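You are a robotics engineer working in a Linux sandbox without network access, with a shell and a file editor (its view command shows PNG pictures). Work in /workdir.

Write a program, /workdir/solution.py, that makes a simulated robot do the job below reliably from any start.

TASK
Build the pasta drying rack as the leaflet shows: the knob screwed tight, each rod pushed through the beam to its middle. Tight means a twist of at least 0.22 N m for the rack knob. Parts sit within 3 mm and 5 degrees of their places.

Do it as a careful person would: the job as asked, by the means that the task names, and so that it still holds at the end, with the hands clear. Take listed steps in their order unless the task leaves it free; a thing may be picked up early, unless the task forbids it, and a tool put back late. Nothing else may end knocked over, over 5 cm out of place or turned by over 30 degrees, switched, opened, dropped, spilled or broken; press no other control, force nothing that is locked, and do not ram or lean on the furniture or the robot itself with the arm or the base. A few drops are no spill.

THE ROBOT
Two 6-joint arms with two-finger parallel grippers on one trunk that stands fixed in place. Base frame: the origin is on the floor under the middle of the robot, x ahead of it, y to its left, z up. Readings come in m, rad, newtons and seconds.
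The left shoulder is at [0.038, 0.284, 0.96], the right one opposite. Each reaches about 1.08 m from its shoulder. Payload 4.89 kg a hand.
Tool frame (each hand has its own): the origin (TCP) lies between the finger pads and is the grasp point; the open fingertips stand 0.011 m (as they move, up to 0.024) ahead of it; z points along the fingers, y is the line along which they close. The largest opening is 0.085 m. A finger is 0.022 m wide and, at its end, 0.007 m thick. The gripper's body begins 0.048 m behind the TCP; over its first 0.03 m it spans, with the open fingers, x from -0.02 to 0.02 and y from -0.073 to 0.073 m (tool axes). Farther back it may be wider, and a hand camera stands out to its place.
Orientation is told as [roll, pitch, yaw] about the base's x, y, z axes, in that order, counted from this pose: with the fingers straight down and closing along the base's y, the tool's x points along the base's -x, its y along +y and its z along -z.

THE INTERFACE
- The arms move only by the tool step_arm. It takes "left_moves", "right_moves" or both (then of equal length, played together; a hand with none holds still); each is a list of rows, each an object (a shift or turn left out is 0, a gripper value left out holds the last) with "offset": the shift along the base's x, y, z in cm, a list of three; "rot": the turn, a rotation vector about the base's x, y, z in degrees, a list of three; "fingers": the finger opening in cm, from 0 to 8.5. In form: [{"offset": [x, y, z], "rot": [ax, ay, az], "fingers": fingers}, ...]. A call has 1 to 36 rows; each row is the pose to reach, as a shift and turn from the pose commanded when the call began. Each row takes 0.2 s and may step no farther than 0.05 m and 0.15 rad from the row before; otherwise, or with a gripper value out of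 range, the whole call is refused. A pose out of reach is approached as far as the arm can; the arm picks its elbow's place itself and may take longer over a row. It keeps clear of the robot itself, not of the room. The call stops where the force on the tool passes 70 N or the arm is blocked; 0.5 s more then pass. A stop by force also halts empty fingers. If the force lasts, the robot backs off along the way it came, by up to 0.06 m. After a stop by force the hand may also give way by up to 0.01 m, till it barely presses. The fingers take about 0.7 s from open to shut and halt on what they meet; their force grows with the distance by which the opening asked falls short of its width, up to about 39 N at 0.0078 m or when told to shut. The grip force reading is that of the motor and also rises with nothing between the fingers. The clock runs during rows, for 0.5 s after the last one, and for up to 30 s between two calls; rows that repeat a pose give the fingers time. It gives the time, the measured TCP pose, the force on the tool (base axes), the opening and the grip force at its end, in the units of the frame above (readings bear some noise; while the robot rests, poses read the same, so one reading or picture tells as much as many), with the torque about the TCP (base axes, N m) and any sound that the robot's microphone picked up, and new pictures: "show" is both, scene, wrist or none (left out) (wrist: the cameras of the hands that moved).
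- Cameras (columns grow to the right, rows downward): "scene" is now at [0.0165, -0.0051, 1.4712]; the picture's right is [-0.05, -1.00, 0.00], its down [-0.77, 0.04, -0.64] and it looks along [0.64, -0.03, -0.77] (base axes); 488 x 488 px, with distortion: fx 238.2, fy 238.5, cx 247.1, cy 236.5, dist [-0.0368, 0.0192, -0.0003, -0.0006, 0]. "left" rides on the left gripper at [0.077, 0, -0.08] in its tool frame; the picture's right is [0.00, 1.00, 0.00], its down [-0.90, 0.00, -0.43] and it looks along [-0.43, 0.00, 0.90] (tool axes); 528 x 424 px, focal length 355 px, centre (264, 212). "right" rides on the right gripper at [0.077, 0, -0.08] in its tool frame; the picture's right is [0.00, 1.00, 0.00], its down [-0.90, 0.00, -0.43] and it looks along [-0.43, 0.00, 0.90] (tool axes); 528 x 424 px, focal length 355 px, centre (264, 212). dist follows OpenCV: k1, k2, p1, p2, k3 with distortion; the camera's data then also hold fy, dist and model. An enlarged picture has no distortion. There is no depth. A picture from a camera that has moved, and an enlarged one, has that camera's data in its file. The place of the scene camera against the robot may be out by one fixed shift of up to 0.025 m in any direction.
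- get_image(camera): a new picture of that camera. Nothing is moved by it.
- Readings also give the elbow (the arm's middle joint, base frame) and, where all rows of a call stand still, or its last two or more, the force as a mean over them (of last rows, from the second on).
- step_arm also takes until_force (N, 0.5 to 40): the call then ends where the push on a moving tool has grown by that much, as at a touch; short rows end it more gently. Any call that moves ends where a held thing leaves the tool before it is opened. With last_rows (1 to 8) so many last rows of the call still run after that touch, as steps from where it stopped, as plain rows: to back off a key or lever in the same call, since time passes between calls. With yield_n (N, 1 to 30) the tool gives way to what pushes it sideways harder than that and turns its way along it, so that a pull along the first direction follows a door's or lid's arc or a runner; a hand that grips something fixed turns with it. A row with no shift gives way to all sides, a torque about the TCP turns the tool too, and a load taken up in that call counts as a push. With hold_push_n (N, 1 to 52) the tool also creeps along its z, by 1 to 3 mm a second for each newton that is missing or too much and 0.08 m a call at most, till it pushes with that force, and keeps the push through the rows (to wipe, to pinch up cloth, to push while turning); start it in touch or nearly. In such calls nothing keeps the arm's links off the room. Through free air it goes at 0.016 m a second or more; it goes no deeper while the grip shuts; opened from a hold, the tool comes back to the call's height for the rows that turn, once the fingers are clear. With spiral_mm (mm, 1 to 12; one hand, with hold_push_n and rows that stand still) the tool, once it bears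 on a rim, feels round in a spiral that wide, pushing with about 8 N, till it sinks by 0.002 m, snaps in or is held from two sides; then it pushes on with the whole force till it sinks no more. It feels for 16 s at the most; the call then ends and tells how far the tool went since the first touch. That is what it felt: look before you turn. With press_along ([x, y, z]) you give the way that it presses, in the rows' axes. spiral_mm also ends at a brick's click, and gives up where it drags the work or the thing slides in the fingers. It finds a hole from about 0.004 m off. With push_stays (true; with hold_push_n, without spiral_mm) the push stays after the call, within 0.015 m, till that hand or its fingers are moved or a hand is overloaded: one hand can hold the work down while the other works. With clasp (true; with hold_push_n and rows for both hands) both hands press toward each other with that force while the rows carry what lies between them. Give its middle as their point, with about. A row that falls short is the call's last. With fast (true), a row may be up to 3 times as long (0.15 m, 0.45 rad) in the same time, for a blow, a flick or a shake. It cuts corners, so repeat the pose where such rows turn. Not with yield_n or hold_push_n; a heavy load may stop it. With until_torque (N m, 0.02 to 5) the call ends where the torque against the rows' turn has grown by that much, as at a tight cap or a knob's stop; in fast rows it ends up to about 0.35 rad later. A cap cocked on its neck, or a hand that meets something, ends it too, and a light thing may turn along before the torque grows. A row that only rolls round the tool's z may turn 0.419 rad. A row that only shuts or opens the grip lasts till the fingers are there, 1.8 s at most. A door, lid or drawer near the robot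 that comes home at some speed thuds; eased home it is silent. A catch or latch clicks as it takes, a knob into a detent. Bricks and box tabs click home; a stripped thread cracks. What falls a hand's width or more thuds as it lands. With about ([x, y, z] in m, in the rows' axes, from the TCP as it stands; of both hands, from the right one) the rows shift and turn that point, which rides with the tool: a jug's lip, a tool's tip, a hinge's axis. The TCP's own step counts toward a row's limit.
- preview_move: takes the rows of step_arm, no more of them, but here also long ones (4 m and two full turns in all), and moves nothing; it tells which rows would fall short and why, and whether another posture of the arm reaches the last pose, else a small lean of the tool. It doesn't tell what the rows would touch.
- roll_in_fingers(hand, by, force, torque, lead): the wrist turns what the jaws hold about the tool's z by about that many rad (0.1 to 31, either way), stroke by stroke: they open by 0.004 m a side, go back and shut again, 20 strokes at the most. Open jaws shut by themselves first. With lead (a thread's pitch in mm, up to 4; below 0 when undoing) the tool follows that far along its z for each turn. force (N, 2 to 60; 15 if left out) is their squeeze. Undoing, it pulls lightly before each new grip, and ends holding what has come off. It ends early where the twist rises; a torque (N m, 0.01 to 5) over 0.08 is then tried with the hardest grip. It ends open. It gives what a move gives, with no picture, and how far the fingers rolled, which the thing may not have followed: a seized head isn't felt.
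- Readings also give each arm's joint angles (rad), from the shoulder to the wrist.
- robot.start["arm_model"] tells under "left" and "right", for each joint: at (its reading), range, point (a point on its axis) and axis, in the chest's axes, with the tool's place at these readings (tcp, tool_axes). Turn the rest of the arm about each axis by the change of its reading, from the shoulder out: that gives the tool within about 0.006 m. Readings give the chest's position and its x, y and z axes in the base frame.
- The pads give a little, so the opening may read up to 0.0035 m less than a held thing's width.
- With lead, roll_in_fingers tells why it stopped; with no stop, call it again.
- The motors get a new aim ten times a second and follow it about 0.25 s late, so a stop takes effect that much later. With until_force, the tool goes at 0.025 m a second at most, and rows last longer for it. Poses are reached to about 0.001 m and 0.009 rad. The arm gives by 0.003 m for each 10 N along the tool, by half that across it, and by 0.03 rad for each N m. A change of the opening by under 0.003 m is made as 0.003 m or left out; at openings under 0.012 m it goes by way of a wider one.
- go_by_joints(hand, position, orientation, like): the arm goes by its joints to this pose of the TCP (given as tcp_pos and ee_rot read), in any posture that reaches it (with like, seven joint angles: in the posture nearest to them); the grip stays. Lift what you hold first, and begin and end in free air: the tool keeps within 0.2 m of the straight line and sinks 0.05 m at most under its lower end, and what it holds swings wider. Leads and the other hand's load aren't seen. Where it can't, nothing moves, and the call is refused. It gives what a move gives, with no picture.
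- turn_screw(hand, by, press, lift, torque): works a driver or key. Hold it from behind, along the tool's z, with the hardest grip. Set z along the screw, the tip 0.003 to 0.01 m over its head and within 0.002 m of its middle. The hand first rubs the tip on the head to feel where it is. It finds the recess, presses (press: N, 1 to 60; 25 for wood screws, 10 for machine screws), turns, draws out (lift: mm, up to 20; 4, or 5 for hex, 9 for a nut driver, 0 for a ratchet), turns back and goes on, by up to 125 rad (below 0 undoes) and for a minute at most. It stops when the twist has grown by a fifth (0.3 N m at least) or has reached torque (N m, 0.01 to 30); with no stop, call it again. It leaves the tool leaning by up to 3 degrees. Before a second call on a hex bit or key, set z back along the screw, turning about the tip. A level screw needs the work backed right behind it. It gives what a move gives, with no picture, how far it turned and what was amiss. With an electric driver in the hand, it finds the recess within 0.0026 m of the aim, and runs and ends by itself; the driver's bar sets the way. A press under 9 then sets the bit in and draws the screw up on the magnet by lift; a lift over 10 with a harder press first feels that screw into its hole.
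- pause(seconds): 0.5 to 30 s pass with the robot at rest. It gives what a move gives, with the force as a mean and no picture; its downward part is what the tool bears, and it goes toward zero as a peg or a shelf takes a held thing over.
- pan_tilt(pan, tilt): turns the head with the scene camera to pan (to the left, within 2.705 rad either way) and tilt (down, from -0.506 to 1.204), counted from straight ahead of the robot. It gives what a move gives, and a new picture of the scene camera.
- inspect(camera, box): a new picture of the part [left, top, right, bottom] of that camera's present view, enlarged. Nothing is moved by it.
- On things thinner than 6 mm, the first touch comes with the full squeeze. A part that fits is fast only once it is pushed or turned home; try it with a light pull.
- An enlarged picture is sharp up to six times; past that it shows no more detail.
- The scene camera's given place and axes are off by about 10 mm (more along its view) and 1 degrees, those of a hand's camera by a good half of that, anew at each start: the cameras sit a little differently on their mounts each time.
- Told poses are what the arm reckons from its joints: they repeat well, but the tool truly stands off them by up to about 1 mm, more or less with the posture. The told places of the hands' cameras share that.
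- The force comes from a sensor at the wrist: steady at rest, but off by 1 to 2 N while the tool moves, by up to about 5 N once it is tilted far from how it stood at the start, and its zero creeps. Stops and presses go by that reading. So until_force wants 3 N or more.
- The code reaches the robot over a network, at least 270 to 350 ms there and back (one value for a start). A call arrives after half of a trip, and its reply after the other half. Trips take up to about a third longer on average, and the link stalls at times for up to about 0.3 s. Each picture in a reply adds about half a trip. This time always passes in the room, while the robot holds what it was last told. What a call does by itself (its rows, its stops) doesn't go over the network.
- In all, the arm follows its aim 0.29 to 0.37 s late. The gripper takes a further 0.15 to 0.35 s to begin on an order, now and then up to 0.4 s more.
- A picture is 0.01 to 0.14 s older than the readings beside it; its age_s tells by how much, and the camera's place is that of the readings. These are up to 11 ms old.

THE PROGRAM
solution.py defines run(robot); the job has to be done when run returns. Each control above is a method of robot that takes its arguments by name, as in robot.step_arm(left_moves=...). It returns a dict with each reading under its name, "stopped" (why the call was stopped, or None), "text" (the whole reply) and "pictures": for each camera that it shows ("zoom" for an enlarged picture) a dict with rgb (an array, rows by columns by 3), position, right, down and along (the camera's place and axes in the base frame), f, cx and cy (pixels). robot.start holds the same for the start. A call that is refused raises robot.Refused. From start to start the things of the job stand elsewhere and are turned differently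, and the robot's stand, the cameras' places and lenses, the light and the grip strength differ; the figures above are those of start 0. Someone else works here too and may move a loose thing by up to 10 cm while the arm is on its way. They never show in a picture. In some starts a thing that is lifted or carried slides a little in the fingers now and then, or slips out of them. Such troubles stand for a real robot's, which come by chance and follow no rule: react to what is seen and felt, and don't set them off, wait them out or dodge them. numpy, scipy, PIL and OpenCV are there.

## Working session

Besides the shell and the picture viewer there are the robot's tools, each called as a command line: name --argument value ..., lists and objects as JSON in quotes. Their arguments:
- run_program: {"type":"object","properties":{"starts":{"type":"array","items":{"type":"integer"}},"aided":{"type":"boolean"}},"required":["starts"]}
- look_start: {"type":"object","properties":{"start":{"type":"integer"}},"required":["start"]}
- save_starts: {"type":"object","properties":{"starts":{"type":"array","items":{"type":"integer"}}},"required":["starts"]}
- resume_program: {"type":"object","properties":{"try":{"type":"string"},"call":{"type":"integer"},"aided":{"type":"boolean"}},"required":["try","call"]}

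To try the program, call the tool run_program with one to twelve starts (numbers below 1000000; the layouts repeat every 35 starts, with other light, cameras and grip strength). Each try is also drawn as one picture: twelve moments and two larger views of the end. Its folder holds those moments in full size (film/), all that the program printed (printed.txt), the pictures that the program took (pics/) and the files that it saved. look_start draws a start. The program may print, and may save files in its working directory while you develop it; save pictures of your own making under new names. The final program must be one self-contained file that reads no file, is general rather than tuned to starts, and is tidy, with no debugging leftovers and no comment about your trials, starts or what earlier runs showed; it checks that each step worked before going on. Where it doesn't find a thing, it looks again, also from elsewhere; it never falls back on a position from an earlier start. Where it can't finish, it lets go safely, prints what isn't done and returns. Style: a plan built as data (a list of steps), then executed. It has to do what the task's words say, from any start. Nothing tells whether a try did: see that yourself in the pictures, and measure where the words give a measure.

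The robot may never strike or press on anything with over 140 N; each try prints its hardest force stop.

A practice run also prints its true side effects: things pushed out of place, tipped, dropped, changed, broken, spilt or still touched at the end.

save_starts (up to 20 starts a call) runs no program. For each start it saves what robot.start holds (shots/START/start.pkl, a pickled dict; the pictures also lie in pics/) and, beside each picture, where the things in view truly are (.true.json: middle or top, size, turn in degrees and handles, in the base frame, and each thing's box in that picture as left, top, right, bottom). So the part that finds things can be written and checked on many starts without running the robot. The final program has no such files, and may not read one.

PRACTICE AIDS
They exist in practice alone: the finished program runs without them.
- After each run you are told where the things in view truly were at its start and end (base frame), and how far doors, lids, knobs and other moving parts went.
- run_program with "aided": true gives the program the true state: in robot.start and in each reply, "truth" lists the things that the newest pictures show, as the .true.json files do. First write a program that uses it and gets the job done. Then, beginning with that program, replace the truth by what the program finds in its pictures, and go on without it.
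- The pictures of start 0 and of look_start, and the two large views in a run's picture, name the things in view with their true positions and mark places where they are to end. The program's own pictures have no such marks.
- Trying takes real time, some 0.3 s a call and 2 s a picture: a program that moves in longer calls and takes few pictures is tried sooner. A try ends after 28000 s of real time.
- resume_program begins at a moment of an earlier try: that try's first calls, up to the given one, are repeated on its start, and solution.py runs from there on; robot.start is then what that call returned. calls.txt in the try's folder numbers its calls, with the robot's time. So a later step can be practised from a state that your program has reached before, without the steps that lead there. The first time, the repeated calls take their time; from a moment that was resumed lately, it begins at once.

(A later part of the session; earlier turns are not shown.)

View /workdir/pics/m.png

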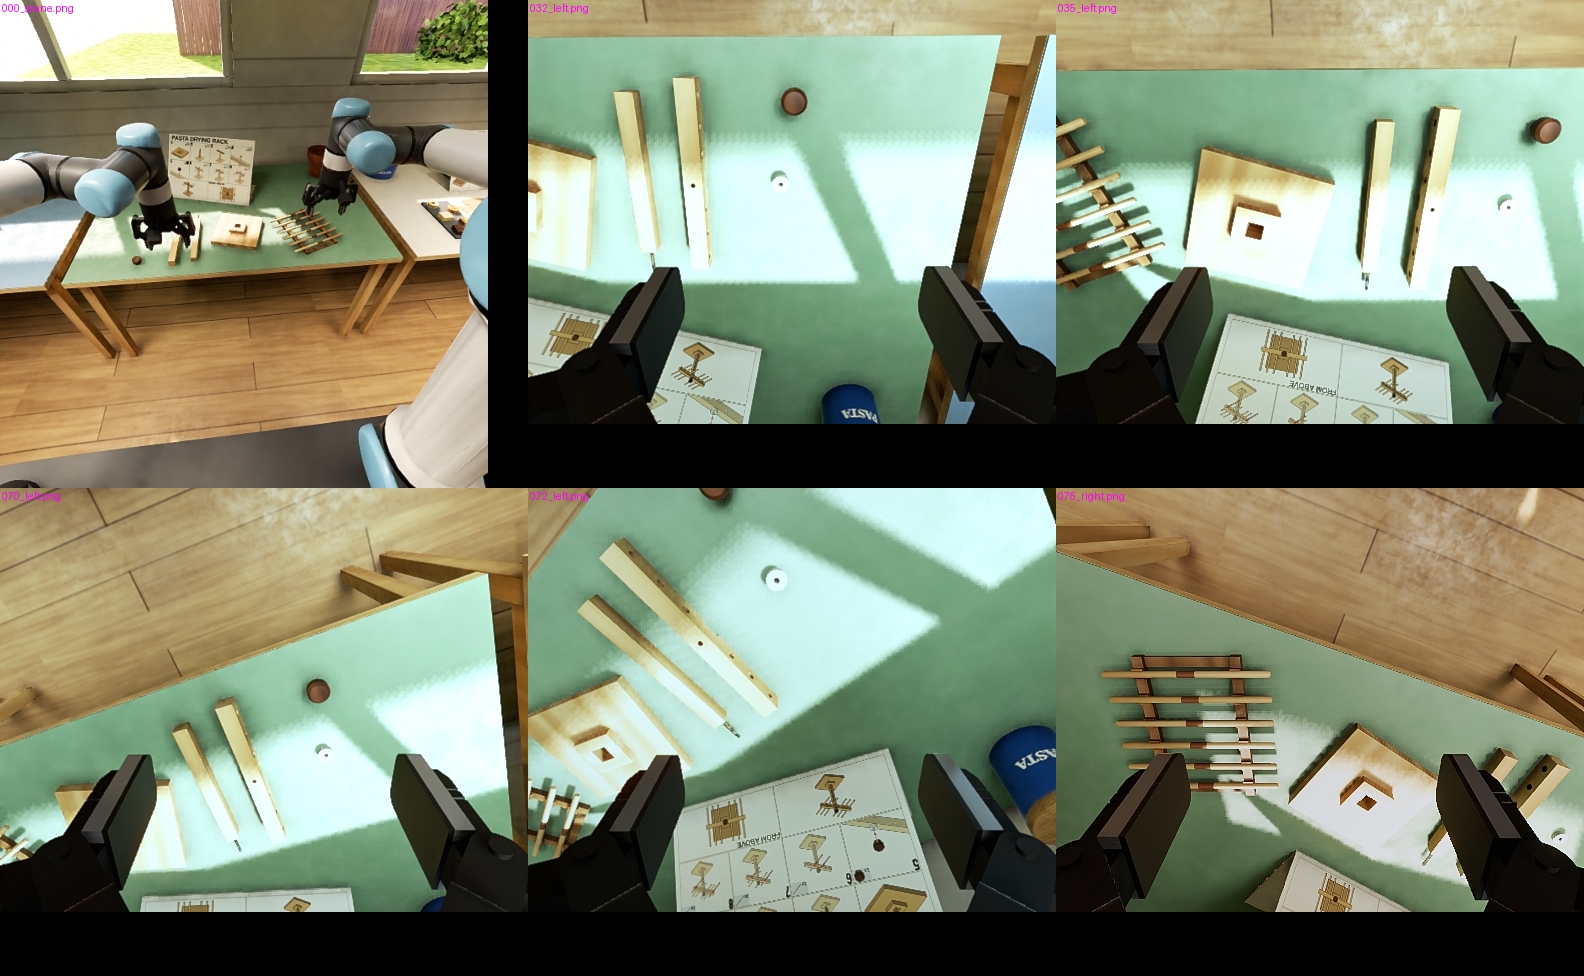

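```bash
cd /workdir/dev; sed -n 1,330p h_steps.py
```

```text
# ---------------------------------------------------------------- handling

def locate(bench, hand, thing, rise=0.0005):
    """Measures a loose thing from close by."""
    view = hand.look(thing.blocks(0.01)).behind(bench.blocks(thing))
    level = pose(thing.pose[:3, 3]) @ turn(Z, heading(thing.pose[:, 0]))
    own, tilt = inv(level) @ thing.pose, 0.5 if thing.kind is ROD else 0
    pointed = thing.kind.period or abs(own[2, 2]) < 0.9
    freedom = (0.005, 0.005, rise, 0, tilt, 2 if pointed else 0)
    fitted = track(moved(thing.kind.outline, own), [view], level, freedom, 0.005,
                   lattice((0.012, 0.002), (0.012, 0.002), None, None, None, (4, 1) if pointed else None))
    if min(fitted.support, fitted.weakest + 0.2) < PLAUSIBLE:
        raise Trouble(f"the {thing.kind.name} isn't where it lay")
    thing.pose = fitted.pose @ own


def examine(bench, kind, at):
    """Looks at a place from two sides. Returns the part that lies there, in whatever attitude, or None."""
    plans = {side: plan_looks(bench, hand, Thing(kind, at)) for side, hand in bench.hands.items()}
    side = min(plans, key=lambda side: plans[side][0])
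    if not np.isfinite(plans[side][0]):
        return None
    tall = [b for b in bench.blocks() if corners([b])[:, 2].max() > at[2, 3] + 0.1]
    views = [bench.go(side, tool, OPEN, bench.clutter()).look(placed(at, kind.blocks, 0.03)).behind(tall)
             for tool in plans[side][1]]
    return recognise(kind, views, at, bench.things())


def close_on(hand, kind, place, grasp):
    """Lowers the fingers round a part and shuts them."""
    tool = place @ grasp.tool
    hand.way_out = tool @ shift(z=-LIFT)
    hand.in_vain.append(tool)
    if gap(hand.target, tool)[0] > 0.04 or abs(hand.opening - grasp.opening) > 0.003:
        hand.glide(tool @ shift(z=-0.035), opening=grasp.opening)
    if hand.straight(tool, rest=2, until_force=6):
        if gap(hand.tool, tool)[0] > 0.004:
            raise Trouble(f"the fingers met something on their way to the {kind.name}")
        hand.glide(hand.target @ shift(z=-0.001))
    hand.set_fingers(0)
    half = kind.blocks[0].half
    if abs(hand.opening - kind.width * np.abs(grasp.tool[:3, 1]) @ half / half[1]) > 0.003:
        hand.set_fingers(grasp.opening)
        raise Trouble(f"the fingers missed the {kind.name}")
    hand.in_vain.pop()
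    miss = (inv(tool) @ hand.tool)[:3, 3]
    hand.held, hand.grip, hand.home = kind, shift(-miss[0], 0, -miss[2]) @ inv(grasp.tool), place


def take(bench, pick):
    """Looks at a thing and picks it up, unless it lies too far off for the grasp. If it slides, it is laid back."""
    thing, planned = pick.thing, pick.thing.pose
    hand = bench.go(pick.side, planned @ pick.spin @ pick.grasp.tool @ shift(z=-HOVER), OPEN)
    bench.loose.remove(thing)
    locate(bench, hand, thing, 0.002 if thing.kind is ROD else 0.0005)
    distance, angle = gap(planned, thing.pose)
    if distance > 0.008 or angle > 4:
        bench.loose.append(thing)
        return False
    close_on(hand, thing.kind, thing.pose @ pick.spin, pick.grasp)
    hand.way_out = shift(z=LIFT) @ hand.target
    hand.glide(hand.way_out, 0.012, rest=1)
    taken = hand.grip
    hand.regard()
    distance, angle = gap(taken, hand.grip)
    if (distance > 0.004 or angle > 6) and thing.pose[2, 2] > 0.9995:
        put(bench, pick.side, hand.home, pick.grasp.opening)
        bench.loose[-1] = thing
        return False
    return True


def put(bench, side, place, opening):
    """Sets the held thing down."""
    def tool(height):
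        return shift(z=height) @ place @ inv(hand.grip)

    hand = bench.hands[side]
    bench.go(side, tool(0.05))
    hand.regard()
    hand.way_out = tool(0.05)
    if not hand.straight(tool(0.012), until_force=6):
        hand.straight(tool(-0.01), 0.002, until_force=4)
    bench.loose.append(Thing(hand.held, place))
    if (hand.tool @ hand.grip)[2, 3] > place[2, 3] + 0.012:
        raise Trouble(f"something lies where the {hand.held.name} is to go")
    hand.let_go(opening)


def lay_down(bench, hand):
    """Lays the held thing back, or on another free spot; if the hand can't set it down flat, just where it is."""
    hand.regard()
    opening = min(OPEN, hand.held.width + 0.014)
    spots, costs = free_spots(bench, hand.held, None, hand.tool[:3, 3])
    if hand.home is not None:
        spots, costs, hand.home = np.vstack([[hand.home], spots]), np.r_[-1, costs], None
    grasp = Grasp(shift(z=0.004) @ inv(hand.grip), opening, 0)
    place = plan_put(hand, grasp, spots, costs, bench.surroundings(None))[1]
    if place is not None:
        put(bench, hand.side, place, opening)
    elif len(spots):
        way = spots[costs.argmin()][:3, 3] - (hand.tool @ hand.grip)[:3, 3]
        bench.go(hand.side, pose(way * (1, 1, 0)) @ hand.target)
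        hand.straight(pose((way[2] - 0.02) * Z) @ hand.target, 0.005, until_force=4)
        hand.let_go(opening)


def carry(bench, pick):
    for side in PARKS.keys() - {pick.side}:
        bench.park(side)
    if take(bench, pick):
        put(bench, pick.side, pick.goal, pick.grasp.opening)


def rehouse(bench, things):
    pick = next(filter(None, (plan_rehouse(bench, thing) for thing in things)), None)
    if not pick:
        raise Trouble(f"neither hand can move the {things[0].kind.name}")
    carry(bench, pick)


def fetch(bench, seat):
    """Takes a part for this seat. Returns the grasp, or None if it first had to be moved or seen anew."""
    if not grasps_into(bench, seat, bench.rack):
        raise Trouble("the rack stands out of reach")
    pick = plan_fetch(bench, seat)
    if not pick:
        return rehouse(bench, due(bench, seat.kind))
    if seat.kind is ROD:
        steady_rack(bench)
    return pick.grasp if take(bench, pick) else None


def regard(bench, seat, *views):
    """Measures how the part for this seat sits in the fingers, and makes sure that it can be brought in so."""
    hand = bench.hands[seat.side]
    if not hand.regard(*views):
        raise Trouble(f"the {seat.kind.name} isn't to be seen in the fingers")
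    turned = min(gap(inv(grasp.tool), hand.grip)[1] for grasp in TO_BUILD[seat.kind])
    if turned > 25 or turned > 5 and not serves(bench, seat, bench.rack, inv(hand.grip), hand.opening):
        raise Trouble(f"the {seat.kind.name} has turned too far in the fingers")


def sight(bench, hand, over, outline, guess):
    """Measures something on top of the rack from both sides of a pose of the tool."""
    views = []
    for side in (1, -1):
        hand.glide(over @ shift(y=side * SIDE_STEP), rest=3)
        view = hand.look(placed(bench.rack, [upright_block(0.025, 0.025, -0.015, 0.065)]))
        views.append(view.behind(hand.load(view.tool, 0.001)))
    fitted = track(outline, views, guess, (0.003, 0.003, 0.003, 0.2, 0.2, 1), 0.003, lattice(*[(0.012, 0.0015)] * 3))
    if fitted.support < PLAUSIBLE:
        raise Trouble("the top of the rack doesn't look as it should")
    return fitted.pose


def aim_at_socket(bench, seat, over):
    hand = bench.hands[seat.side]
    hand.glide(over, rest=3)
    views = [hand.look(), hand.look(placed(bench.place(POST_SEAT), [lying_block(0.015, 0.03, 0.06)]))]
    regard(bench, seat, views[1])
    fitted = track(BASE.outline, [view.behind(hand.load(view.tool, 0.001)) for view in views], bench.place(BASE_SEAT),
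                   (0.003, 0.003, 0.002, 0.2, 0.2, 1), 0.003, lattice((0.012, 0.002), (0.012, 0.002)))
    if fitted.support < PLAUSIBLE:
        raise Trouble("the base isn't where it stood")
    bench.rack = fitted.pose @ inv(BASE_SEAT.pose)


def aim_at_stud(bench, seat, over):
    hand = bench.hands[seat.side]
    bench.rack = sight(bench, hand, over, rack_outline(bench.built), bench.rack)
    hand.glide(over, rest=2)
    regard(bench, seat)


def lower(bench, seat):
    """Brings the held part over its seat and lowers it till it is home; where it catches, it aims anew."""
    def tool(height, aside=(0, 0)):
        return bench.rack @ shift(*aside, height) @ seat.pose @ inv(hand.grip)

    def height():
        return (inv(bench.rack) @ hand.tool @ hand.grip - seat.pose)[2, 3]

    hand, over = bench.hands[seat.side], seat.entry + seat.hover
    bench.go(seat.side, tool(over + 0.03) if seat is POST_SEAT else tool(over) @ shift(0, SIDE_STEP, -0.005))
    regard(bench, seat)
    for aside in 0.001 * np.array([(0, 0), (0, 0), (1, 0), (-1, 0), (0, 1), (0, -1), (2, 0), (-2, 0)]):
        (aim_at_socket if seat is POST_SEAT else aim_at_stud)(bench, seat, tool(over))
        hand.way_out = tool(over)
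        hand.settle(tool(seat.entry + 0.003, aside), hand.grip[:3, 3], -Z)
        hand.straight(tool(-0.005, aside), 0.003, until_force=5)
        if seat.rest + 0.0015 < height() < seat.entry - 0.01:
            hand.straight(tool(-0.008, aside), 0.002, until_force=12)
        if seat is BEAM_SEAT:
            hand.regard(hand.look().behind(POST_SEAT.blocks(bench.rack, 0.002)[1:]))
        if height() < seat.rest + seat.drop:
            return
        hand.glide(tool(over), 0.005)
    raise Trouble(f"the {seat.kind.name} doesn't go home")


def run_down(hand):
    """Screws the knob down till the twist rises, and draws the fingers back."""
    hand.held = None
    for _ in range(4):
        if hand.call("roll_in_fingers", hand=hand.side, by=25, lead=1.0, force=15, torque=0.08)["stopped"]:
            break
    hand.aim = hand.told
    hand.let_go(0.055)


TIGHT = 0.33   # N m; half as much again as is asked for
STEADYING_PUSH = 15   # N; keeps the rack from turning on the table


def wring(hand):
    """Turns the gripped knob in small steps till the twist says that it is tight."""
    def step(degrees, push=STEADYING_PUSH):
        hand.call("step_arm", **{f"{hand.side}_moves": [{"rot": [0, 0, -degrees]}] * 3}, hold_push_n=push)
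        return float(hand.read("torque")[2])

    zero = (step(0) + step(0)) / 2
    twists, turned = [0.0, 0.0], 0.0
    while np.mean(twists[-2:]) < TIGHT and turned < 75:
        degrees = float(np.clip((TIGHT - max(twists)) / 0.03, 1.5, 8))
        turned += degrees
        twists.append(step(degrees) - zero)
    step(-1.5, 1)
    hand.aim = hand.told
    return np.mean(twists[-2:]) >= TIGHT


def find_beam(bench, view, freedom=(0.005, 0.005, 0.002, 0.5, 0.5, 2), reach=0.005, least=-1):
    """Measures where the rack stands. A view with no more than the least count of points on the beam is passed over."""
    view = view.behind([b for seat in bench.built[3:] for b in seat.blocks(bench.rack, 0.001)])
    moves = lattice(*[(4 * spread, 0.002) if spread else None for spread in freedom[:2]], None, None, None,
                    (3 * freedom[5], 1.5))
    fitted = track(BEAM.outline, [view], bench.place(BEAM_SEAT), freedom, reach, moves)
    if fitted.support > PLAUSIBLE:
        bench.rack = fitted.pose @ inv(BEAM_SEAT.pose)
    elif fitted.count > least:
        raise Trouble("the beam isn't where it was")


def steady_rack(bench):
    """The left hand takes hold of the post, so that the rack doesn't give way to the rods."""
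    if bench.hands["left"].steadying:
        return
    find_beam(bench, bench.go("left", bench.rack @ TOP_VIEW, OPEN).look())
    hold = bench.rack @ STEADY_HOLD
    hand = bench.go("left", hold @ shift(z=-HOVER), 0.06)
    hand.way_out = hand.target
    if hand.straight(hold, 0.005, rest=2, until_force=3):
        raise Trouble("the fingers met something on their way to the post")
    hand.steadying = True
    hand.set_fingers(0)
    if abs(hand.opening - POST.width) > 0.003:
        raise Trouble("the fingers missed the post")


def thread(bench, seat):
    """Aims the held rod at its hole and pushes it in as far as the fingers allow. Returns where its middle then is."""
    def tool(along, up=0.0):
        return bench.place(seat) @ shift(along, 0, up) @ inv(hand.grip)

    hand, touch = bench.hands[seat.side], -ROD_HALF - BEAM_SIDE
    over_beam = [b for other in bench.built if other.kind in (BEAM, ROD)
                 for b in other.blocks(shift(z=SAG) @ bench.rack)]
    bench.go(seat.side, tool(*ROD_WAY[0]), avoid=over_beam)
    for _ in range(4):
        above = hand.look()
        regard(bench, seat, above)
        find_beam(bench, above.behind(hand.load(above.tool, 0.001)))
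        hand.glide([tool(*station) for station in ROD_WAY], rest=3)
        hand.way_out = tool(*ROD_WAY[2])
        whole = hand.look()
        near = hand.look(placed(bench.place(seat), [block((-0.04, -0.015, -0.015), (0, 0.015, 0.015))]))
        aimed = hand.grip
        if hand.regard(whole, near) and gap(aimed, hand.grip)[1] < 1:
            find_beam(bench, near.behind(hand.load(near.tool, 0.0005)), (0.002, 0, 0.002, 0, 0, 0), 0.002, 20)
            hand.way_out = tool(ROD_WAY[2][0])
            hand.settle(tool(touch - 0.004), apply(hand.grip, ROD_HALF * X), bench.place(seat)[:3, 0])
            if not hand.straight(tool(touch + 0.012), 0.003, until_force=5):
                hand.straight(tool(-STAND_OFF), 0.005, rest=2, until_force=10)
                offset = (inv(bench.place(seat)) @ hand.tool @ hand.grip)[0, 3]
                if offset > -STAND_OFF - 0.008:
                    return offset
        hand.glide(hand.way_out, 0.008, rest=2)
        hand.way_out = None
        regard(bench, seat)
        hand.glide([tool(*station) for station in ROD_WAY[1::-1]], rest=3)
    raise Trouble("the rod doesn't go into its hole")


def droop(offset):
    """How a rod tips in its hole: by all the play, once its middle is out of the beam."""
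    return turn(Y, np.degrees(PLAY / BEAM_SIDE) * np.sign(offset) * (abs(offset) > BEAM_SIDE))


def rod_offset(views, place):
    """How far the rod in this hole stands off its middle, or None if the views show no rod there."""
    fits = [(fit(moved(ROD.outline, shift(offset, 0, -PLAY)), views, place @ droop(offset),
                 (0.01, 0, 0, 0, 0.3, 0.7), 0.003), offset) for offset in np.r_[-0.12:0.051:0.005, -0.012:0.0121:0.002]]
    best, offset = max(fits, key=lambda trial: (trial[0].support + trial[0].weakest - 1) * trial[0].count)
    return offset + (inv(place) @ best.pose)[0, 3] if best.support > 0.7 and best.weakest > PLAUSIBLE else None


def rod_offsets(bench, seats, lookout):
    view = bench.go("right", lookout @ ROD_VIEW, OPEN).look()
    find_beam(bench, view)
    return [rod_offset([view.behind(bench.blocks(seat))], bench.place(seat)) for seat in seats]


def measure_rod(bench, seat):
    """The offset of the rod in this seat, from the first of several places that shows it; None if none does."""
    lookouts = [bench.place(seat) @ shift(*move)
                for move in ((0, 0, 0), (-0.04, 0, 0.05), (-0.01, 0.05, 0), (-0.01, -0.05, 0))]
    offsets = (offset for lookout in lookouts for offset in rod_offsets(bench, [seat], lookout))
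    return next((offset for offset in offsets if offset is not None), None)


def centre(bench, seat, offset):
    """Takes a rod near its end, holds it level so that it doesn't bind, and slides it to its middle."""
    steady_rack(bench)
    grasp, hold = TO_BUILD[ROD][0], max(-0.1, -0.16 - offset)
    place = bench.place(seat) @ droop(offset) @ shift(x=offset + hold)
    hand = bench.go(seat.side, place @ grasp.tool @ shift(z=-0.035), grasp.opening)
    close_on(hand, ROD, place, grasp)
```

```bash
cd /workdir/dev; cat b_vision.py
```

```text
# ---------------------------------------------------------------- pictures

class View:
    """A picture and the pose of the camera that took it."""

    def __init__(self, picture, camera, tool=None, screens=()):
        self.rgb = picture["rgb"].astype(np.float32)
        self.smooth = cv2.GaussianBlur(self.rgb, (0, 0), 0.7)
        self.f = picture["f"]
        self.centre = np.array([picture["cx"], picture["cy"]]) - 0.5
        self.size = np.array(self.rgb.shape[1::-1])
        self.camera, self.tool, self.screens = camera, tool, list(screens)

    def pixels(self, points, frame=np.eye(4)):
        local = apply(inv(self.camera) @ frame, points)
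        return self.centre + self.f * local[..., :2] / np.maximum(local[..., 2:], 1e-3)

    def holds(self, pixels, margin=3):
        return np.all((pixels > margin) & (pixels < self.size - 1 - margin), axis=-1)

    def colours(self, pixels):
        flat = np.asarray(pixels, np.float32).reshape(len(pixels), -1, 2)
        out = cv2.remap(self.smooth, flat, None, cv2.INTER_LINEAR, borderMode=cv2.BORDER_REPLICATE)
        return out.reshape(np.shape(pixels)[:-1] + (3,))

    def behind(self, blocks):
        """The same view, with what these blocks hide left out."""
        out = copy(self)
        out.screens = self.screens + list(blocks)
        return out

    def sees(self, points):
        """Which of these points lie in the picture and behind no screen."""
        return self.holds(self.pixels(points)) & ~hidden(points, self.camera[:3, 3], self.screens)


Block = namedtuple("Block", "frame half")


def block(low, high):
    low, high = np.minimum(low, high), np.maximum(low, high)
    return Block(pose((low + high) / 2), (high - low) / 2)


def placed(frame, blocks, grow=0.0):
    return [Block(frame @ b.frame, b.half + grow) for b in blocks]


def hidden(points, eye, blocks):
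    """For each point: does the line of sight pass through one of the blocks?"""
    out = np.zeros(len(points), bool)
    for frame, half in blocks:
        back = inv(frame)
        start = apply(back, eye)
        way = apply(back, points) - start
        way[np.abs(way) < 1e-9] = 1e-9
        a, b = (-half - start) / way, (half - start) / way
        enter, leave = np.minimum(a, b).max(1), np.maximum(a, b).min(1)
        out |= (enter < leave) & (enter < 1) & (leave > 0)
    return out


# ---------------------------------------------------------------- outlines and their fit

def line(a, b, spacing=0.002, inset=0.0012):
    """Points and tangents along a straight edge, without its very ends."""
    a, b = np.array(a, float), np.array(b, float)
    length = norm(b - a)
    way = (b - a) / length
    inset = min(inset, length / 4)
    steps = np.linspace(inset, length - inset, max(2, int(length / spacing)))
    return np.hstack([a + steps[:, None] * way, np.tile(way, (len(steps), 1))])


def circle(centre, radius, u=X, v=Y, count=28):
    angles = (np.arange(count) + 0.5) * 2 * np.pi / count
    cos, sin = np.cos(angles)[:, None], np.sin(angles)[:, None]
    return np.hstack([np.asarray(centre) + radius * (cos * u + sin * v), cos * v - sin * u])


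def square(half, z, spacing=0.002):
    corners = [(half, half, z), (-half, half, z), (-half, -half, z), (half, -half, z)]
    return np.vstack([line(corners[k - 1], corners[k], spacing) for k in range(4)])


def box_edges(low, high, eye, spacing, bevel=0.0):
    """The edges of a box, rounded by the bevel, that border on a face which the eye sees at not too flat an angle."""
    ends = np.array([low, high], float)
    facing = np.array([ends[0] - eye, eye - ends[1]]) / norm(eye - ends.mean(0))
    out = [np.zeros((0, 6))]
    for along, m, n in product(range(3), (0, 1), (0, 1)):
        i, j = (along + 1) % 3, (along + 2) % 3
        u, v = facing[m, i], facing[n, j]
        if max(u, v) > 0.1:
            crest = np.abs([v, u]) / np.hypot(u, v) if u * v < 0 else np.sqrt([0.5, 0.5])
            edge = ends.copy()
            edge[:, [i, j]] = (ends[m, i], ends[n, j]) - bevel * (1 - crest) * (2 * m - 1, 2 * n - 1)
            out.append(line(*edge, spacing))
    return np.vstack(out)


def flanks(a, b, radius, eye, spacing=0.002):
    """The two lines that bound a cylinder as the eye sees it."""
    a, b = np.array(a, float), np.array(b, float)
    way = (b - a) / norm(b - a)
    toward = eye - a - (eye - a) @ way * way
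    cos = min(1.0, radius / norm(toward))
    toward /= norm(toward)
    side = np.cross(way, toward) * np.sqrt(1 - cos ** 2)
    return np.vstack([line(a + radius * (cos * toward + s * side), b + radius * (cos * toward + s * side), spacing)
                      for s in (1, -1)])


def facing_arc(ring, centre, eye, least=0.15):
    """The part of a circle on a cylinder that looks toward the eye."""
    out, sight = ring[:, :3] - centre, eye - ring[:, :3]
    return ring[np.sum(out * sight, 1) > least * norm(out, axis=1) * norm(sight, axis=1)]


def moved(outline, frame):
    """The outline of a thing that stands at this pose."""
    def moved_outline(eye):
        edges = outline(apply(inv(frame), eye))
        return np.hstack([apply(frame, edges[:, :3]), edges[:, 3:] @ frame[:3, :3].T])
    return moved_outline


Match = namedtuple("Match", "points normals targets weights")


def edge_strength(view, pixels, normals, offsets):
    """How sharply the colour changes across each edge sample, at these offsets from it."""
    along = normals[:, ::-1] * (1, -1)
    grid = (pixels[:, None, None] + offsets[None, :, None, None] * normals[:, None, None]
            + np.array([-1.5, 0, 1.5])[None, None, :, None] * along[:, None, None])
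    profile = view.colours(grid).mean(2)
    change = norm(np.gradient(profile, offsets, axis=1), axis=2)
    return change / (30 + profile.mean((1, 2))[:, None]) * 100


def visible_outline(view, outline, frame):
    """Points of the outline that the view shows, their pixels and their normals in the picture."""
    edges = outline(apply(inv(frame), view.camera[:3, 3]))
    points = edges[:, :3]
    pixels = view.pixels(points, frame)
    along = view.pixels(points + 1e-4 * edges[:, 3:], frame) - pixels
    keep = view.sees(apply(frame, points)) & (norm(along, axis=1) > 1e-9)
    along = along[keep] / norm(along[keep], axis=1)[:, None]
    return points[keep], pixels[keep], along[:, ::-1] * (1, -1)


def match(view, outline, frame, reach):
    """For each outline point the nearest clear edge in the picture, within reach (pixels)."""
    points, pixels, normals = visible_outline(view, outline, frame)
    if not len(points):
        return Match(points, normals, pixels, np.zeros(0))
    offsets = np.arange(-np.ceil(reach) - 1, np.ceil(reach) + 1.1, 0.5)
    strength = edge_strength(view, pixels, normals, offsets)
    inner = strength[:, 1:-1]
    peaks = (inner >= strength[:, :-2]) & (inner > strength[:, 2:]) & (inner > 2.0)
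    merit = peaks * np.sqrt(np.minimum(inner, 25)) * np.exp(-0.5 * (offsets[1:-1] / reach) ** 2)
    best, rows = merit.argmax(1) + 1, np.arange(len(points))
    before, top, after = (strength[rows, best + k] for k in (-1, 0, 1))
    found = offsets[best] + 0.25 * (before - after) / np.minimum(before - 2 * top + after, -1e-6)
    weights = (merit.max(1) > 0) * np.minimum(top / 8, 1)
    return Match(points, normals, pixels + np.clip(found, -reach - 1, reach + 1)[:, None] * normals, weights)


def misses(view, found, frame):
    return np.sum((view.pixels(found.points, frame) - found.targets) * found.normals, 1)


def pixels_per_metre(view, outline, frame):
    points = visible_outline(view, outline, frame)[0]
    return view.f / np.median(apply(inv(view.camera) @ frame, points)[:, 2]) if len(points) else view.f


CLEAR, PLAUSIBLE = 0.85, 0.5


class Fit(namedtuple("Fit", "pose support weakest count")):
    """A pose, the share of its outline that edges back, that share for the least sure direction, and its points."""

    @property
    def quality(self):
        return min(self.support, self.weakest)


def fit(outline, views, guess, freedom, reach=0.003, carriers=None):
    """Moves a pose till its outline lies on the edges in the views.

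    freedom is the expected spread of the pose about the guess, along and about its own axes, in m and
    degrees. With carriers, the pose counts from a frame that stood at these poses for the views.
    """
    spread = np.array(freedom, float) * [1, 1, 1, *[np.pi / 180] * 3]
    free = np.flatnonzero(spread)
    carriers = carriers or [np.eye(4)] * len(views)
    outlines = outline if isinstance(outline, list) else [outline] * len(views)
    scales = [pixels_per_metre(v, o, c @ guess) for v, o, c in zip(views, outlines, carriers)]
    now = guess
    for share in (1, 0.7, 0.45, 0.3, 0.18, 0.1, 0.05, 0.05):
        reaches = [np.clip(share * reach * s, 1.5, 45) for s in scales]
        found = [match(v, o, c @ now, r) for v, o, c, r in zip(views, outlines, carriers, reaches)]
        weights = np.concatenate([m.weights for m in found])
        limits = np.concatenate([np.full(len(m.points), r) for m, r in zip(found, reaches)])
        if np.count_nonzero(weights) < 8:
            return Fit(now, 0.0, 0.0, len(weights))

        def residual(at):
            return np.concatenate([misses(v, m, c @ at) for v, m, c in zip(views, found, carriers)])

        for _ in range(3):
            miss = residual(now)
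            slope = np.stack([(residual(now @ twist(1e-5 * np.eye(6)[k])) - miss) / 1e-5 for k in free], 1)
            trust = weights / (1 + (miss / (0.35 * limits)) ** 2) / (0.7 * limits) ** 2
            away = inv(guess) @ now
            away = np.r_[away[:3, 3], rotvec(away)][free]
            pull = 1 / (spread[free] ** 2 + 4 * away ** 2)
            step = np.zeros(6)
            step[free] = -np.linalg.solve(slope.T @ (slope * trust[:, None]) + np.diag(pull),
                                          slope.T @ (trust * miss) + pull * away)
            now = now @ twist(step)
    backed = np.clip(2 * weights - 0.6, 0, 1) * (np.abs(residual(now)) < 0.8 * limits)
    say = (slope[:, free < 2] / max(scales)) ** 2
    return Fit(now, backed.mean(), np.min((backed @ say + 0.5) / (say.sum(0) + 0.5), initial=1), len(weights))
```

```bash
cd /workdir/dev; sed -n 330,650p h_steps.py; grep -n "def spacer_outline" -A32 c_parts.py
```

```text
    close_on(hand, ROD, place, grasp)
    hand.held = None
    level, home = (bench.place(seat) @ shift(x=hold + x) @ inv(hand.grip) for x in (offset, 0))
    hand.straight([level] * 3 + [home], 0.003, rest=2, until_force=5)
    hand.let_go(grasp.opening)


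# ---------------------------------------------------------------- the steps
# Each returns True once it has found its work done; else it is called again.

LOOKOUTS = [[("right", (0.76, -0.33, 1.14), 0, 0), ("left", (0.76, 0.33, 1.14), 0, 0),
             ("left", (0.72, 0.03, 1.14), 0, 0)],
            [("left", (0.6, 0.3, 1.14), -20, 0), ("left", (0.85, 0.35, 1.1), -40, -10),
             ("right", (0.6, -0.25, 1.14), 20, 0), ("right", (0.85, -0.2, 1.12), 40, -10)]]
OFF_MIDDLE, OFF_SQUARE = 0.0012, 0.3   # m, degrees


def free_hands(bench):
    """Draws back from close work and lays down what is still held."""
    for side in ("right", "left"):
        hand = bench.hands[side]
        if hand.steadying:
            hand.let_go(0.06)
        way_out, hand.way_out = hand.way_out, None
        if hand.held:
            hand.set_fingers(0)
            hand.check_load()
        if way_out is not None:
            hand.straight(way_out, 0.008)
        if hand.held:
            lay_down(bench, hand)
    return True


def calibrate(bench, side):
    y = np.sign(PARKS[side][1, 3])
    places = [hand_pose((0.7, 0.5 * y, 0.9), 0, 20), hand_pose((0.65, 0.25 * y, 0.9), 0, 20),
              hand_pose((0.45, 0.4 * y, 1.0), 0, 20)]
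    if not any(bench.go(side, tool, avoid=bench.clutter()).calibrate() for tool in places):
        raise Trouble(f"the {side} camera doesn't make out its fingers")
    return True


def check_seat(bench, seat):
    """Sees whether a part that was lost on its way has fallen into its seat, or lies by it."""
    if seat.kind is ROD:
        bench.built += [seat] * (rod_offsets(bench, [seat], bench.place(seat)) != [None])
        return
    thing = examine(bench, seat.kind, bench.place(seat))
    if thing:
        off, axis = inv(bench.place(seat)) @ thing.pose, 0 if seat.kind.period else 2
        if norm(off[:3, 3]) < seat.rest + 0.004 and off[axis, axis] > (0.998 if seat.kind.period else 0.98):
            bench.built.append(seat)
        else:
            bench.loose.append(thing)


def search(bench, kind, views, formerly, tried):
    """Examines the places where a lost thing may be till it is found."""
    scene = kind, views, bench.top, bench.edges, bench.things()
    places = [thing.pose for thing in find(*scene, bench.lacking(kind))]
    places += [flattened(thing, bench.top) for thing in formerly if thing.kind is kind and thing not in bench.loose]
    for at in places + suspects(*scene):
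        if bench.lacking(kind) and not any(other.kind is kind and np.less(gap(other.pose, at), (0.012, 4)).all()
                                           for other in tried):
            tried.append(Thing(kind, at))
            thing = examine(bench, kind, at)
            if thing:
                bench.note(Thing(kind, flattened(thing, bench.top)) if lies_flat(thing, bench.top) else thing)


def survey(bench):
    def lost():
        return [kind for kind in KINDS if kind is not REST and bench.lacking(kind)]

    views, tried, formerly = [], [], bench.loose
    for lookouts in LOOKOUTS:
        views += [bench.go(side, hand_pose(*view), OPEN, bench.clutter()).look() for side, *view in lookouts]
        bench.take_stock(views)
        for seat in bench.open_seats()[:1] if bench.built and not tried else []:
            if seat.kind in lost():
                check_seat(bench, seat)
        for kind in lost():
            search(bench, kind, views, formerly, tried)
        if bench.strays() or not lost():
            break
    else:
        raise Trouble(f"not to be found: {', '.join(kind.name for kind in lost())}")
    if bench.built == [BASE_SEAT]:
        bench.loose, bench.built = bench.things(), []
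    return True


def tidy(bench):
    strays = bench.strays()
    if strays:
        pick = next(filter(None, (plan_right(bench, thing) for thing in strays)), None)
        if not pick:
            raise Trouble(f"neither hand gets at the fallen {strays[0].kind.name}")
        carry(bench, pick)
        survey(bench)
    return not strays


def gauge(bench):
    (base,) = bench.lying(BASE)
    pick = cheapest(plan_take(bench, side, base, grasp, bench.surroundings(base))
                    for side in PARKS for grasp in TO_CARRY[BASE])
    if not pick:
        raise Trouble("neither hand reaches the base")
    locate(bench, bench.go(pick.side, base.pose @ pick.spin @ pick.grasp.tool @ shift(z=-HOVER), OPEN), base, 0.005)
    change, bench.top = base.pose[2, 3] - bench.top, base.pose[2, 3]
    for thing in bench.loose:
        if thing is not base:
            thing.pose = shift(z=change) @ thing.pose
    return True


def choose_site(bench):
    """Where the left hand reaches the rack's top and the right one its holes: where the base is, if that will do."""
    def good(site):
        return workable(bench, site @ inv(BASE_SEAT.pose))

    if bench.built:
        return True
    (base,) = bench.lying(BASE)
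    grid = lattice((0.09, 0.015), (0.15, 0.015), None, None, None, (30, 10))
    costs = norm(grid[:, :3, 3], axis=1) / 0.05 + np.abs(grid[:, 1, 0]) * 3
    sites = shift(0.76, 0.06, bench.top) @ grid[np.argsort(costs)] @ turn(Z, -45)
    footprints = carried(sites, fill(BASE.blocks, 0.03))
    fixed = [b for thing in bench.lying(REST) + bench.lying(ROD) for b in thing.blocks()]
    sites = sites[(bench.inside(footprints) > 0) & (clearance(footprints, fixed) > 0.03)]
    here = [site for site in base.pose @ spins(BASE)[0] if abs(wrap(heading(site[:, 0]) + 45)) < 35 and good(site)]
    site = next(iter(here), None) if here else next((s for s in sites if good(shift(x=0.01) @ s) and good(s)), None)
    if site is None:
        raise Trouble("there is no site for the rack within reach")
    bench.rack = site @ inv(BASE_SEAT.pose)
    return True


def on_site(bench):
    return bench.built or gap(bench.rack_on(bench.lying(BASE)[0].pose), bench.rack)[0] < 0.008


def clear_site(bench):
    in_the_way = [thing for thing in bench.loose if thing.kind not in (BASE, REST)
                  and clearance(fill(thing.blocks()), BASE_SEAT.blocks(bench.rack)) < 0.02]
    if on_site(bench) or not in_the_way:
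        return True
    rehouse(bench, in_the_way)
    return False


def place_base(bench):
    if bench.built:
        return True
    if not on_site(bench):
        (base,) = bench.lying(BASE)
        pick = plan_carry(bench, base, bench.place(BASE_SEAT) @ spins(BASE)[0], np.zeros(4))
        if not pick:
            spots, costs = free_spots(bench, BASE, base, bench.rack[:3, 3])
            pick = plan_carry(bench, base, spots, costs) if len(spots) else None
        if not pick:
            raise Trouble("neither hand can move the base")
        carry(bench, pick)
        locate(bench, bench.hands[pick.side], bench.lying(BASE)[0])
        return False
    (base,) = bench.lying(BASE)
    bench.loose.remove(base)
    bench.rack, bench.built = bench.rack_on(base.pose), [BASE_SEAT]
    return True


def lay_out(bench):
    """Lays the parts for the post and its top where the left hand can take them beside the growing rack."""
    awkward = [thing for seat in before(ROD_SEATS[0]) if seat not in bench.built and not plan_fetch(bench, seat)
               for thing in bench.lying(seat.kind)]
    pick = next(filter(None, (plan_rehouse(bench, thing) for thing in awkward)), None)
    if pick:
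        carry(bench, pick)
    return not pick


def mount(bench, seat):
    if seat in bench.built:
        return True
    grasp, hand = fetch(bench, seat), bench.hands[seat.side]
    if not grasp:
        return False
    lower(bench, seat)
    bench.built.append(seat)
    if seat is KNOB_SEAT and norm(hand.grip[:2, 3]) < 0.001 and norm(hand.grip[:2, 2]) < 0.03:
        run_down(hand)
    else:
        hand.let_go(grasp.opening + 0.008)
    return True


def tighten(bench, seat):
    grasp = TO_BUILD[KNOB][0]
    over = shift(z=0.035) @ bench.place(seat) @ grasp.tool
    hand = bench.go(seat.side, over @ shift(y=SIDE_STEP), OPEN)
    knob = pose(sight(bench, hand, over, KNOB.outline, bench.place(seat))[:3, 3], bench.place(seat)[:3, :3])
    hand.glide(over)
    close_on(hand, KNOB, knob, grasp)
    if knob[2, 3] > bench.place(seat)[2, 3] + 0.0025:
        run_down(hand)
        return False
    hand.held = None
    tight = wring(hand)
    hand.let_go(grasp.opening)
    return tight


def push_rod(bench, seat):
    if seat not in bench.built:
        grasp = fetch(bench, seat)
        if not grasp:
            return False
        offset = thread(bench, seat)
        bench.built.append(seat)
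        bench.hands[seat.side].let_go(grasp.opening)
        centre(bench, seat, offset)
    offset = measure_rod(bench, seat)
    if offset is None:
        bench.built.remove(seat)
        raise Trouble("a rod isn't in its hole")
    if abs(offset) > OFF_MIDDLE:
        centre(bench, seat, offset)
    return abs(offset) <= OFF_MIDDLE


def check_rods(bench):
    offsets = rod_offsets(bench, ROD_SEATS, bench.rack @ turn(Z, 90) @ shift(-0.02, 0, 0.05))
    doubtful = [seat for seat, offset in zip(ROD_SEATS, offsets) if offset is None or abs(offset) > 1.25 * OFF_MIDDLE]
    return all([push_rod(bench, seat) for seat in doubtful])


def square_up(bench):
    """Turns the post, as far as the play in its socket allows, till the beam lies square to the base."""
    steady_rack(bench)
    left, right = bench.hands["left"], bench.go("right", bench.rack @ SQUARE_VIEW, OPEN)
    for _ in range(4):
        view = right.look()
        find_beam(bench, view)
        upright = pose(bench.rack[:3, 3]) @ turn(Z, heading(bench.rack[:, 0]))
        base = track(BASE.outline, [view.behind(bench.blocks(BASE_SEAT, 0.002) + left.blocks(left.angles))],
                     upright @ BASE_SEAT.pose, (0.005, 0.005, 0.003, 0.3, 0.3, 2), 0.005,
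                     lattice((0.012, 0.002), (0.012, 0.002), None, None, None, (4, 1)))
        skew = wrap(heading(base.pose[:, 0]) - heading(upright[:, 0]))
        if base.quality < PLAUSIBLE or abs(skew) < OFF_SQUARE:
            break
        left.glide(pose(left.target[:3, 3], (turn(Z, np.clip(skew, -3, 3)) @ left.target)[:3, :3]), 0.002, rest=2)
    return True


def park(bench):
    for side in ("right", "left"):
        bench.park(side)
    return True


# ---------------------------------------------------------------- the plan

# A renewed step is done anew after any trouble.
Step = namedtuple("Step", "title action arguments renewed", defaults=((), False))

PLAN = [
    Step("free the hands", free_hands, renewed=True),
    Step("find how the left camera sits", calibrate, ["left"]),
    Step("find how the right camera sits", calibrate, ["right"]),
    Step("find the parts", survey, renewed=True),
    Step("set right what has fallen", tidy, renewed=True),
    Step("measure the table's height", gauge),
    Step("choose a site for the rack", choose_site, renewed=True),
    Step("clear the site", clear_site, renewed=True),
    Step("set the base on the site", place_base, renewed=True),
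    Step("lay the parts ready", lay_out, renewed=True),
    Step("stand the post in the socket", mount, [POST_SEAT]),
    Step("lay the beam on the post", mount, [BEAM_SEAT]),
    Step("put the spacer ring on the stud", mount, [SPACER_SEAT]),
    Step("screw the knob on", mount, [KNOB_SEAT]),
    Step("tighten the knob", tighten, [KNOB_SEAT]),
    *[Step(f"push the {which} {pair} rod to its middle", push_rod, [seat])
      for (pair, which), seat in zip(product(("inner", "middle", "outer"), ("first", "second")), ROD_SEATS)],
    Step("check all rods", check_rods),
    Step("square the beam to the base", square_up),
    Step("take the hands away", park),
]
ROUNDS, ATTEMPTS, PATIENCE = 8, 6, 14   # calls in one attempt at a step; failed attempts at one step; in all


def attempt(robot, bench, step):
    try:
        if any(step.action(bench, *step.arguments) for _ in range(ROUNDS)):
            return True
        print(f"{step.title}: it doesn't come right")
    except (Trouble, robot.Refused) as trouble:
        print(f"{step.title}: {trouble}")
    except (ValueError, IndexError, cv2.error) as error:
        print(f"{step.title}: it can't be worked out ({error})")
    return False


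def run(robot):
    bench, todo, failed = Bench(robot), list(PLAN), []
    while todo and len(failed) < PATIENCE and failed.count(todo[0]) < ATTEMPTS:
        if attempt(robot, bench, todo[0]):
            todo.pop(0)
        else:
            failed.append(todo[0])
            todo = [step for step in PLAN if step in todo or step.renewed]
    if not todo:
        print("The rack is built.")
        return
    for step in (PLAN[0], PLAN[-1]):
        any(attempt(robot, bench, step) for _ in range(3))
    print("Not done:", "; ".join(step.title for step in todo if not step.renewed))
50:def spacer_outline(eye):
51-    def near(ring, side=1):
52-        return facing_arc(ring, ring[0, 2] * Z, side * eye, 0.25)
53-
54-    if eye[2] < SPACER_TOP / 2:
55-        return moved(spacer_outline, shift(z=SPACER_TOP) @ turn(X, 180))(eye)
56-    bottom, rim = (circle(z * Z, SPACER_RADIUS, count=48) for z in (SPACER_CHAMFER, SPACER_TOP - SPACER_CHAMFER))
57-    back, face = (circle(z * Z, SPACER_RADIUS - SPACER_CHAMFER, count=48) for z in (0, SPACER_TOP))
58-    mouth, steepness = circle(SPACER_TOP * Z, SPACER_MOUTH), eye[2] / norm(eye)
59-    if steepness > 0.7:   # from above, the chamfers don't stand out from the face
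60-        return np.vstack([near(bottom), rim, circle((SPACER_TOP + BORE_RADIUS - SPACER_MOUTH) * Z, BORE_RADIUS)])
61-    if steepness > 0.55:
62-        return np.vstack([near(bottom), near(rim), mouth, face])
63-    top = [mouth, face] if steepness > 0.22 else [near(face, 1 if eye[2] < SPACER_TOP else -1)]
64-    return np.vstack([near(back), flanks(0 * Z, SPACER_TOP * Z, SPACER_RADIUS, eye, 0.001), *top])
65-
66-
67-def knob_outline(eye):
68-    radii, heights = np.array(KNOB_PROFILE).T
69-    out = [circle(z * Z, radius, count=int(3000 * radius)) for radius, z in KNOB_PROFILE] + [circle(0 * Z, KNOB_BORE)]
70-    if norm(eye[:2]) > 0.4 * norm(eye):
71-        out += [flanks(heights[k] * Z, heights[k + 1] * Z, radii[k], eye, 0.001) for k in (0, 2)]
72-    edges = np.vstack(out)
73-    sight = eye - edges[:, :3]
74-    sight = sight / norm(sight, axis=1)[:, None]
75-    rays = edges[:, None, :3] + np.arange(0.0015, 0.04, 0.002)[:, None] * sight[:, None]
76-    inside = norm(rays[..., :2], axis=-1) < np.interp(rays[..., 2], heights, radii, 0, 0)
77-    return edges[~inside.any(1)]
78-
79-
80-def rod_outline(eye):
81-    end = ROD_HALF - ROD_CHAMFER
82-    out = [flanks(-end * X, end * X, ROD_RADIUS, eye, 0.004)]
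```

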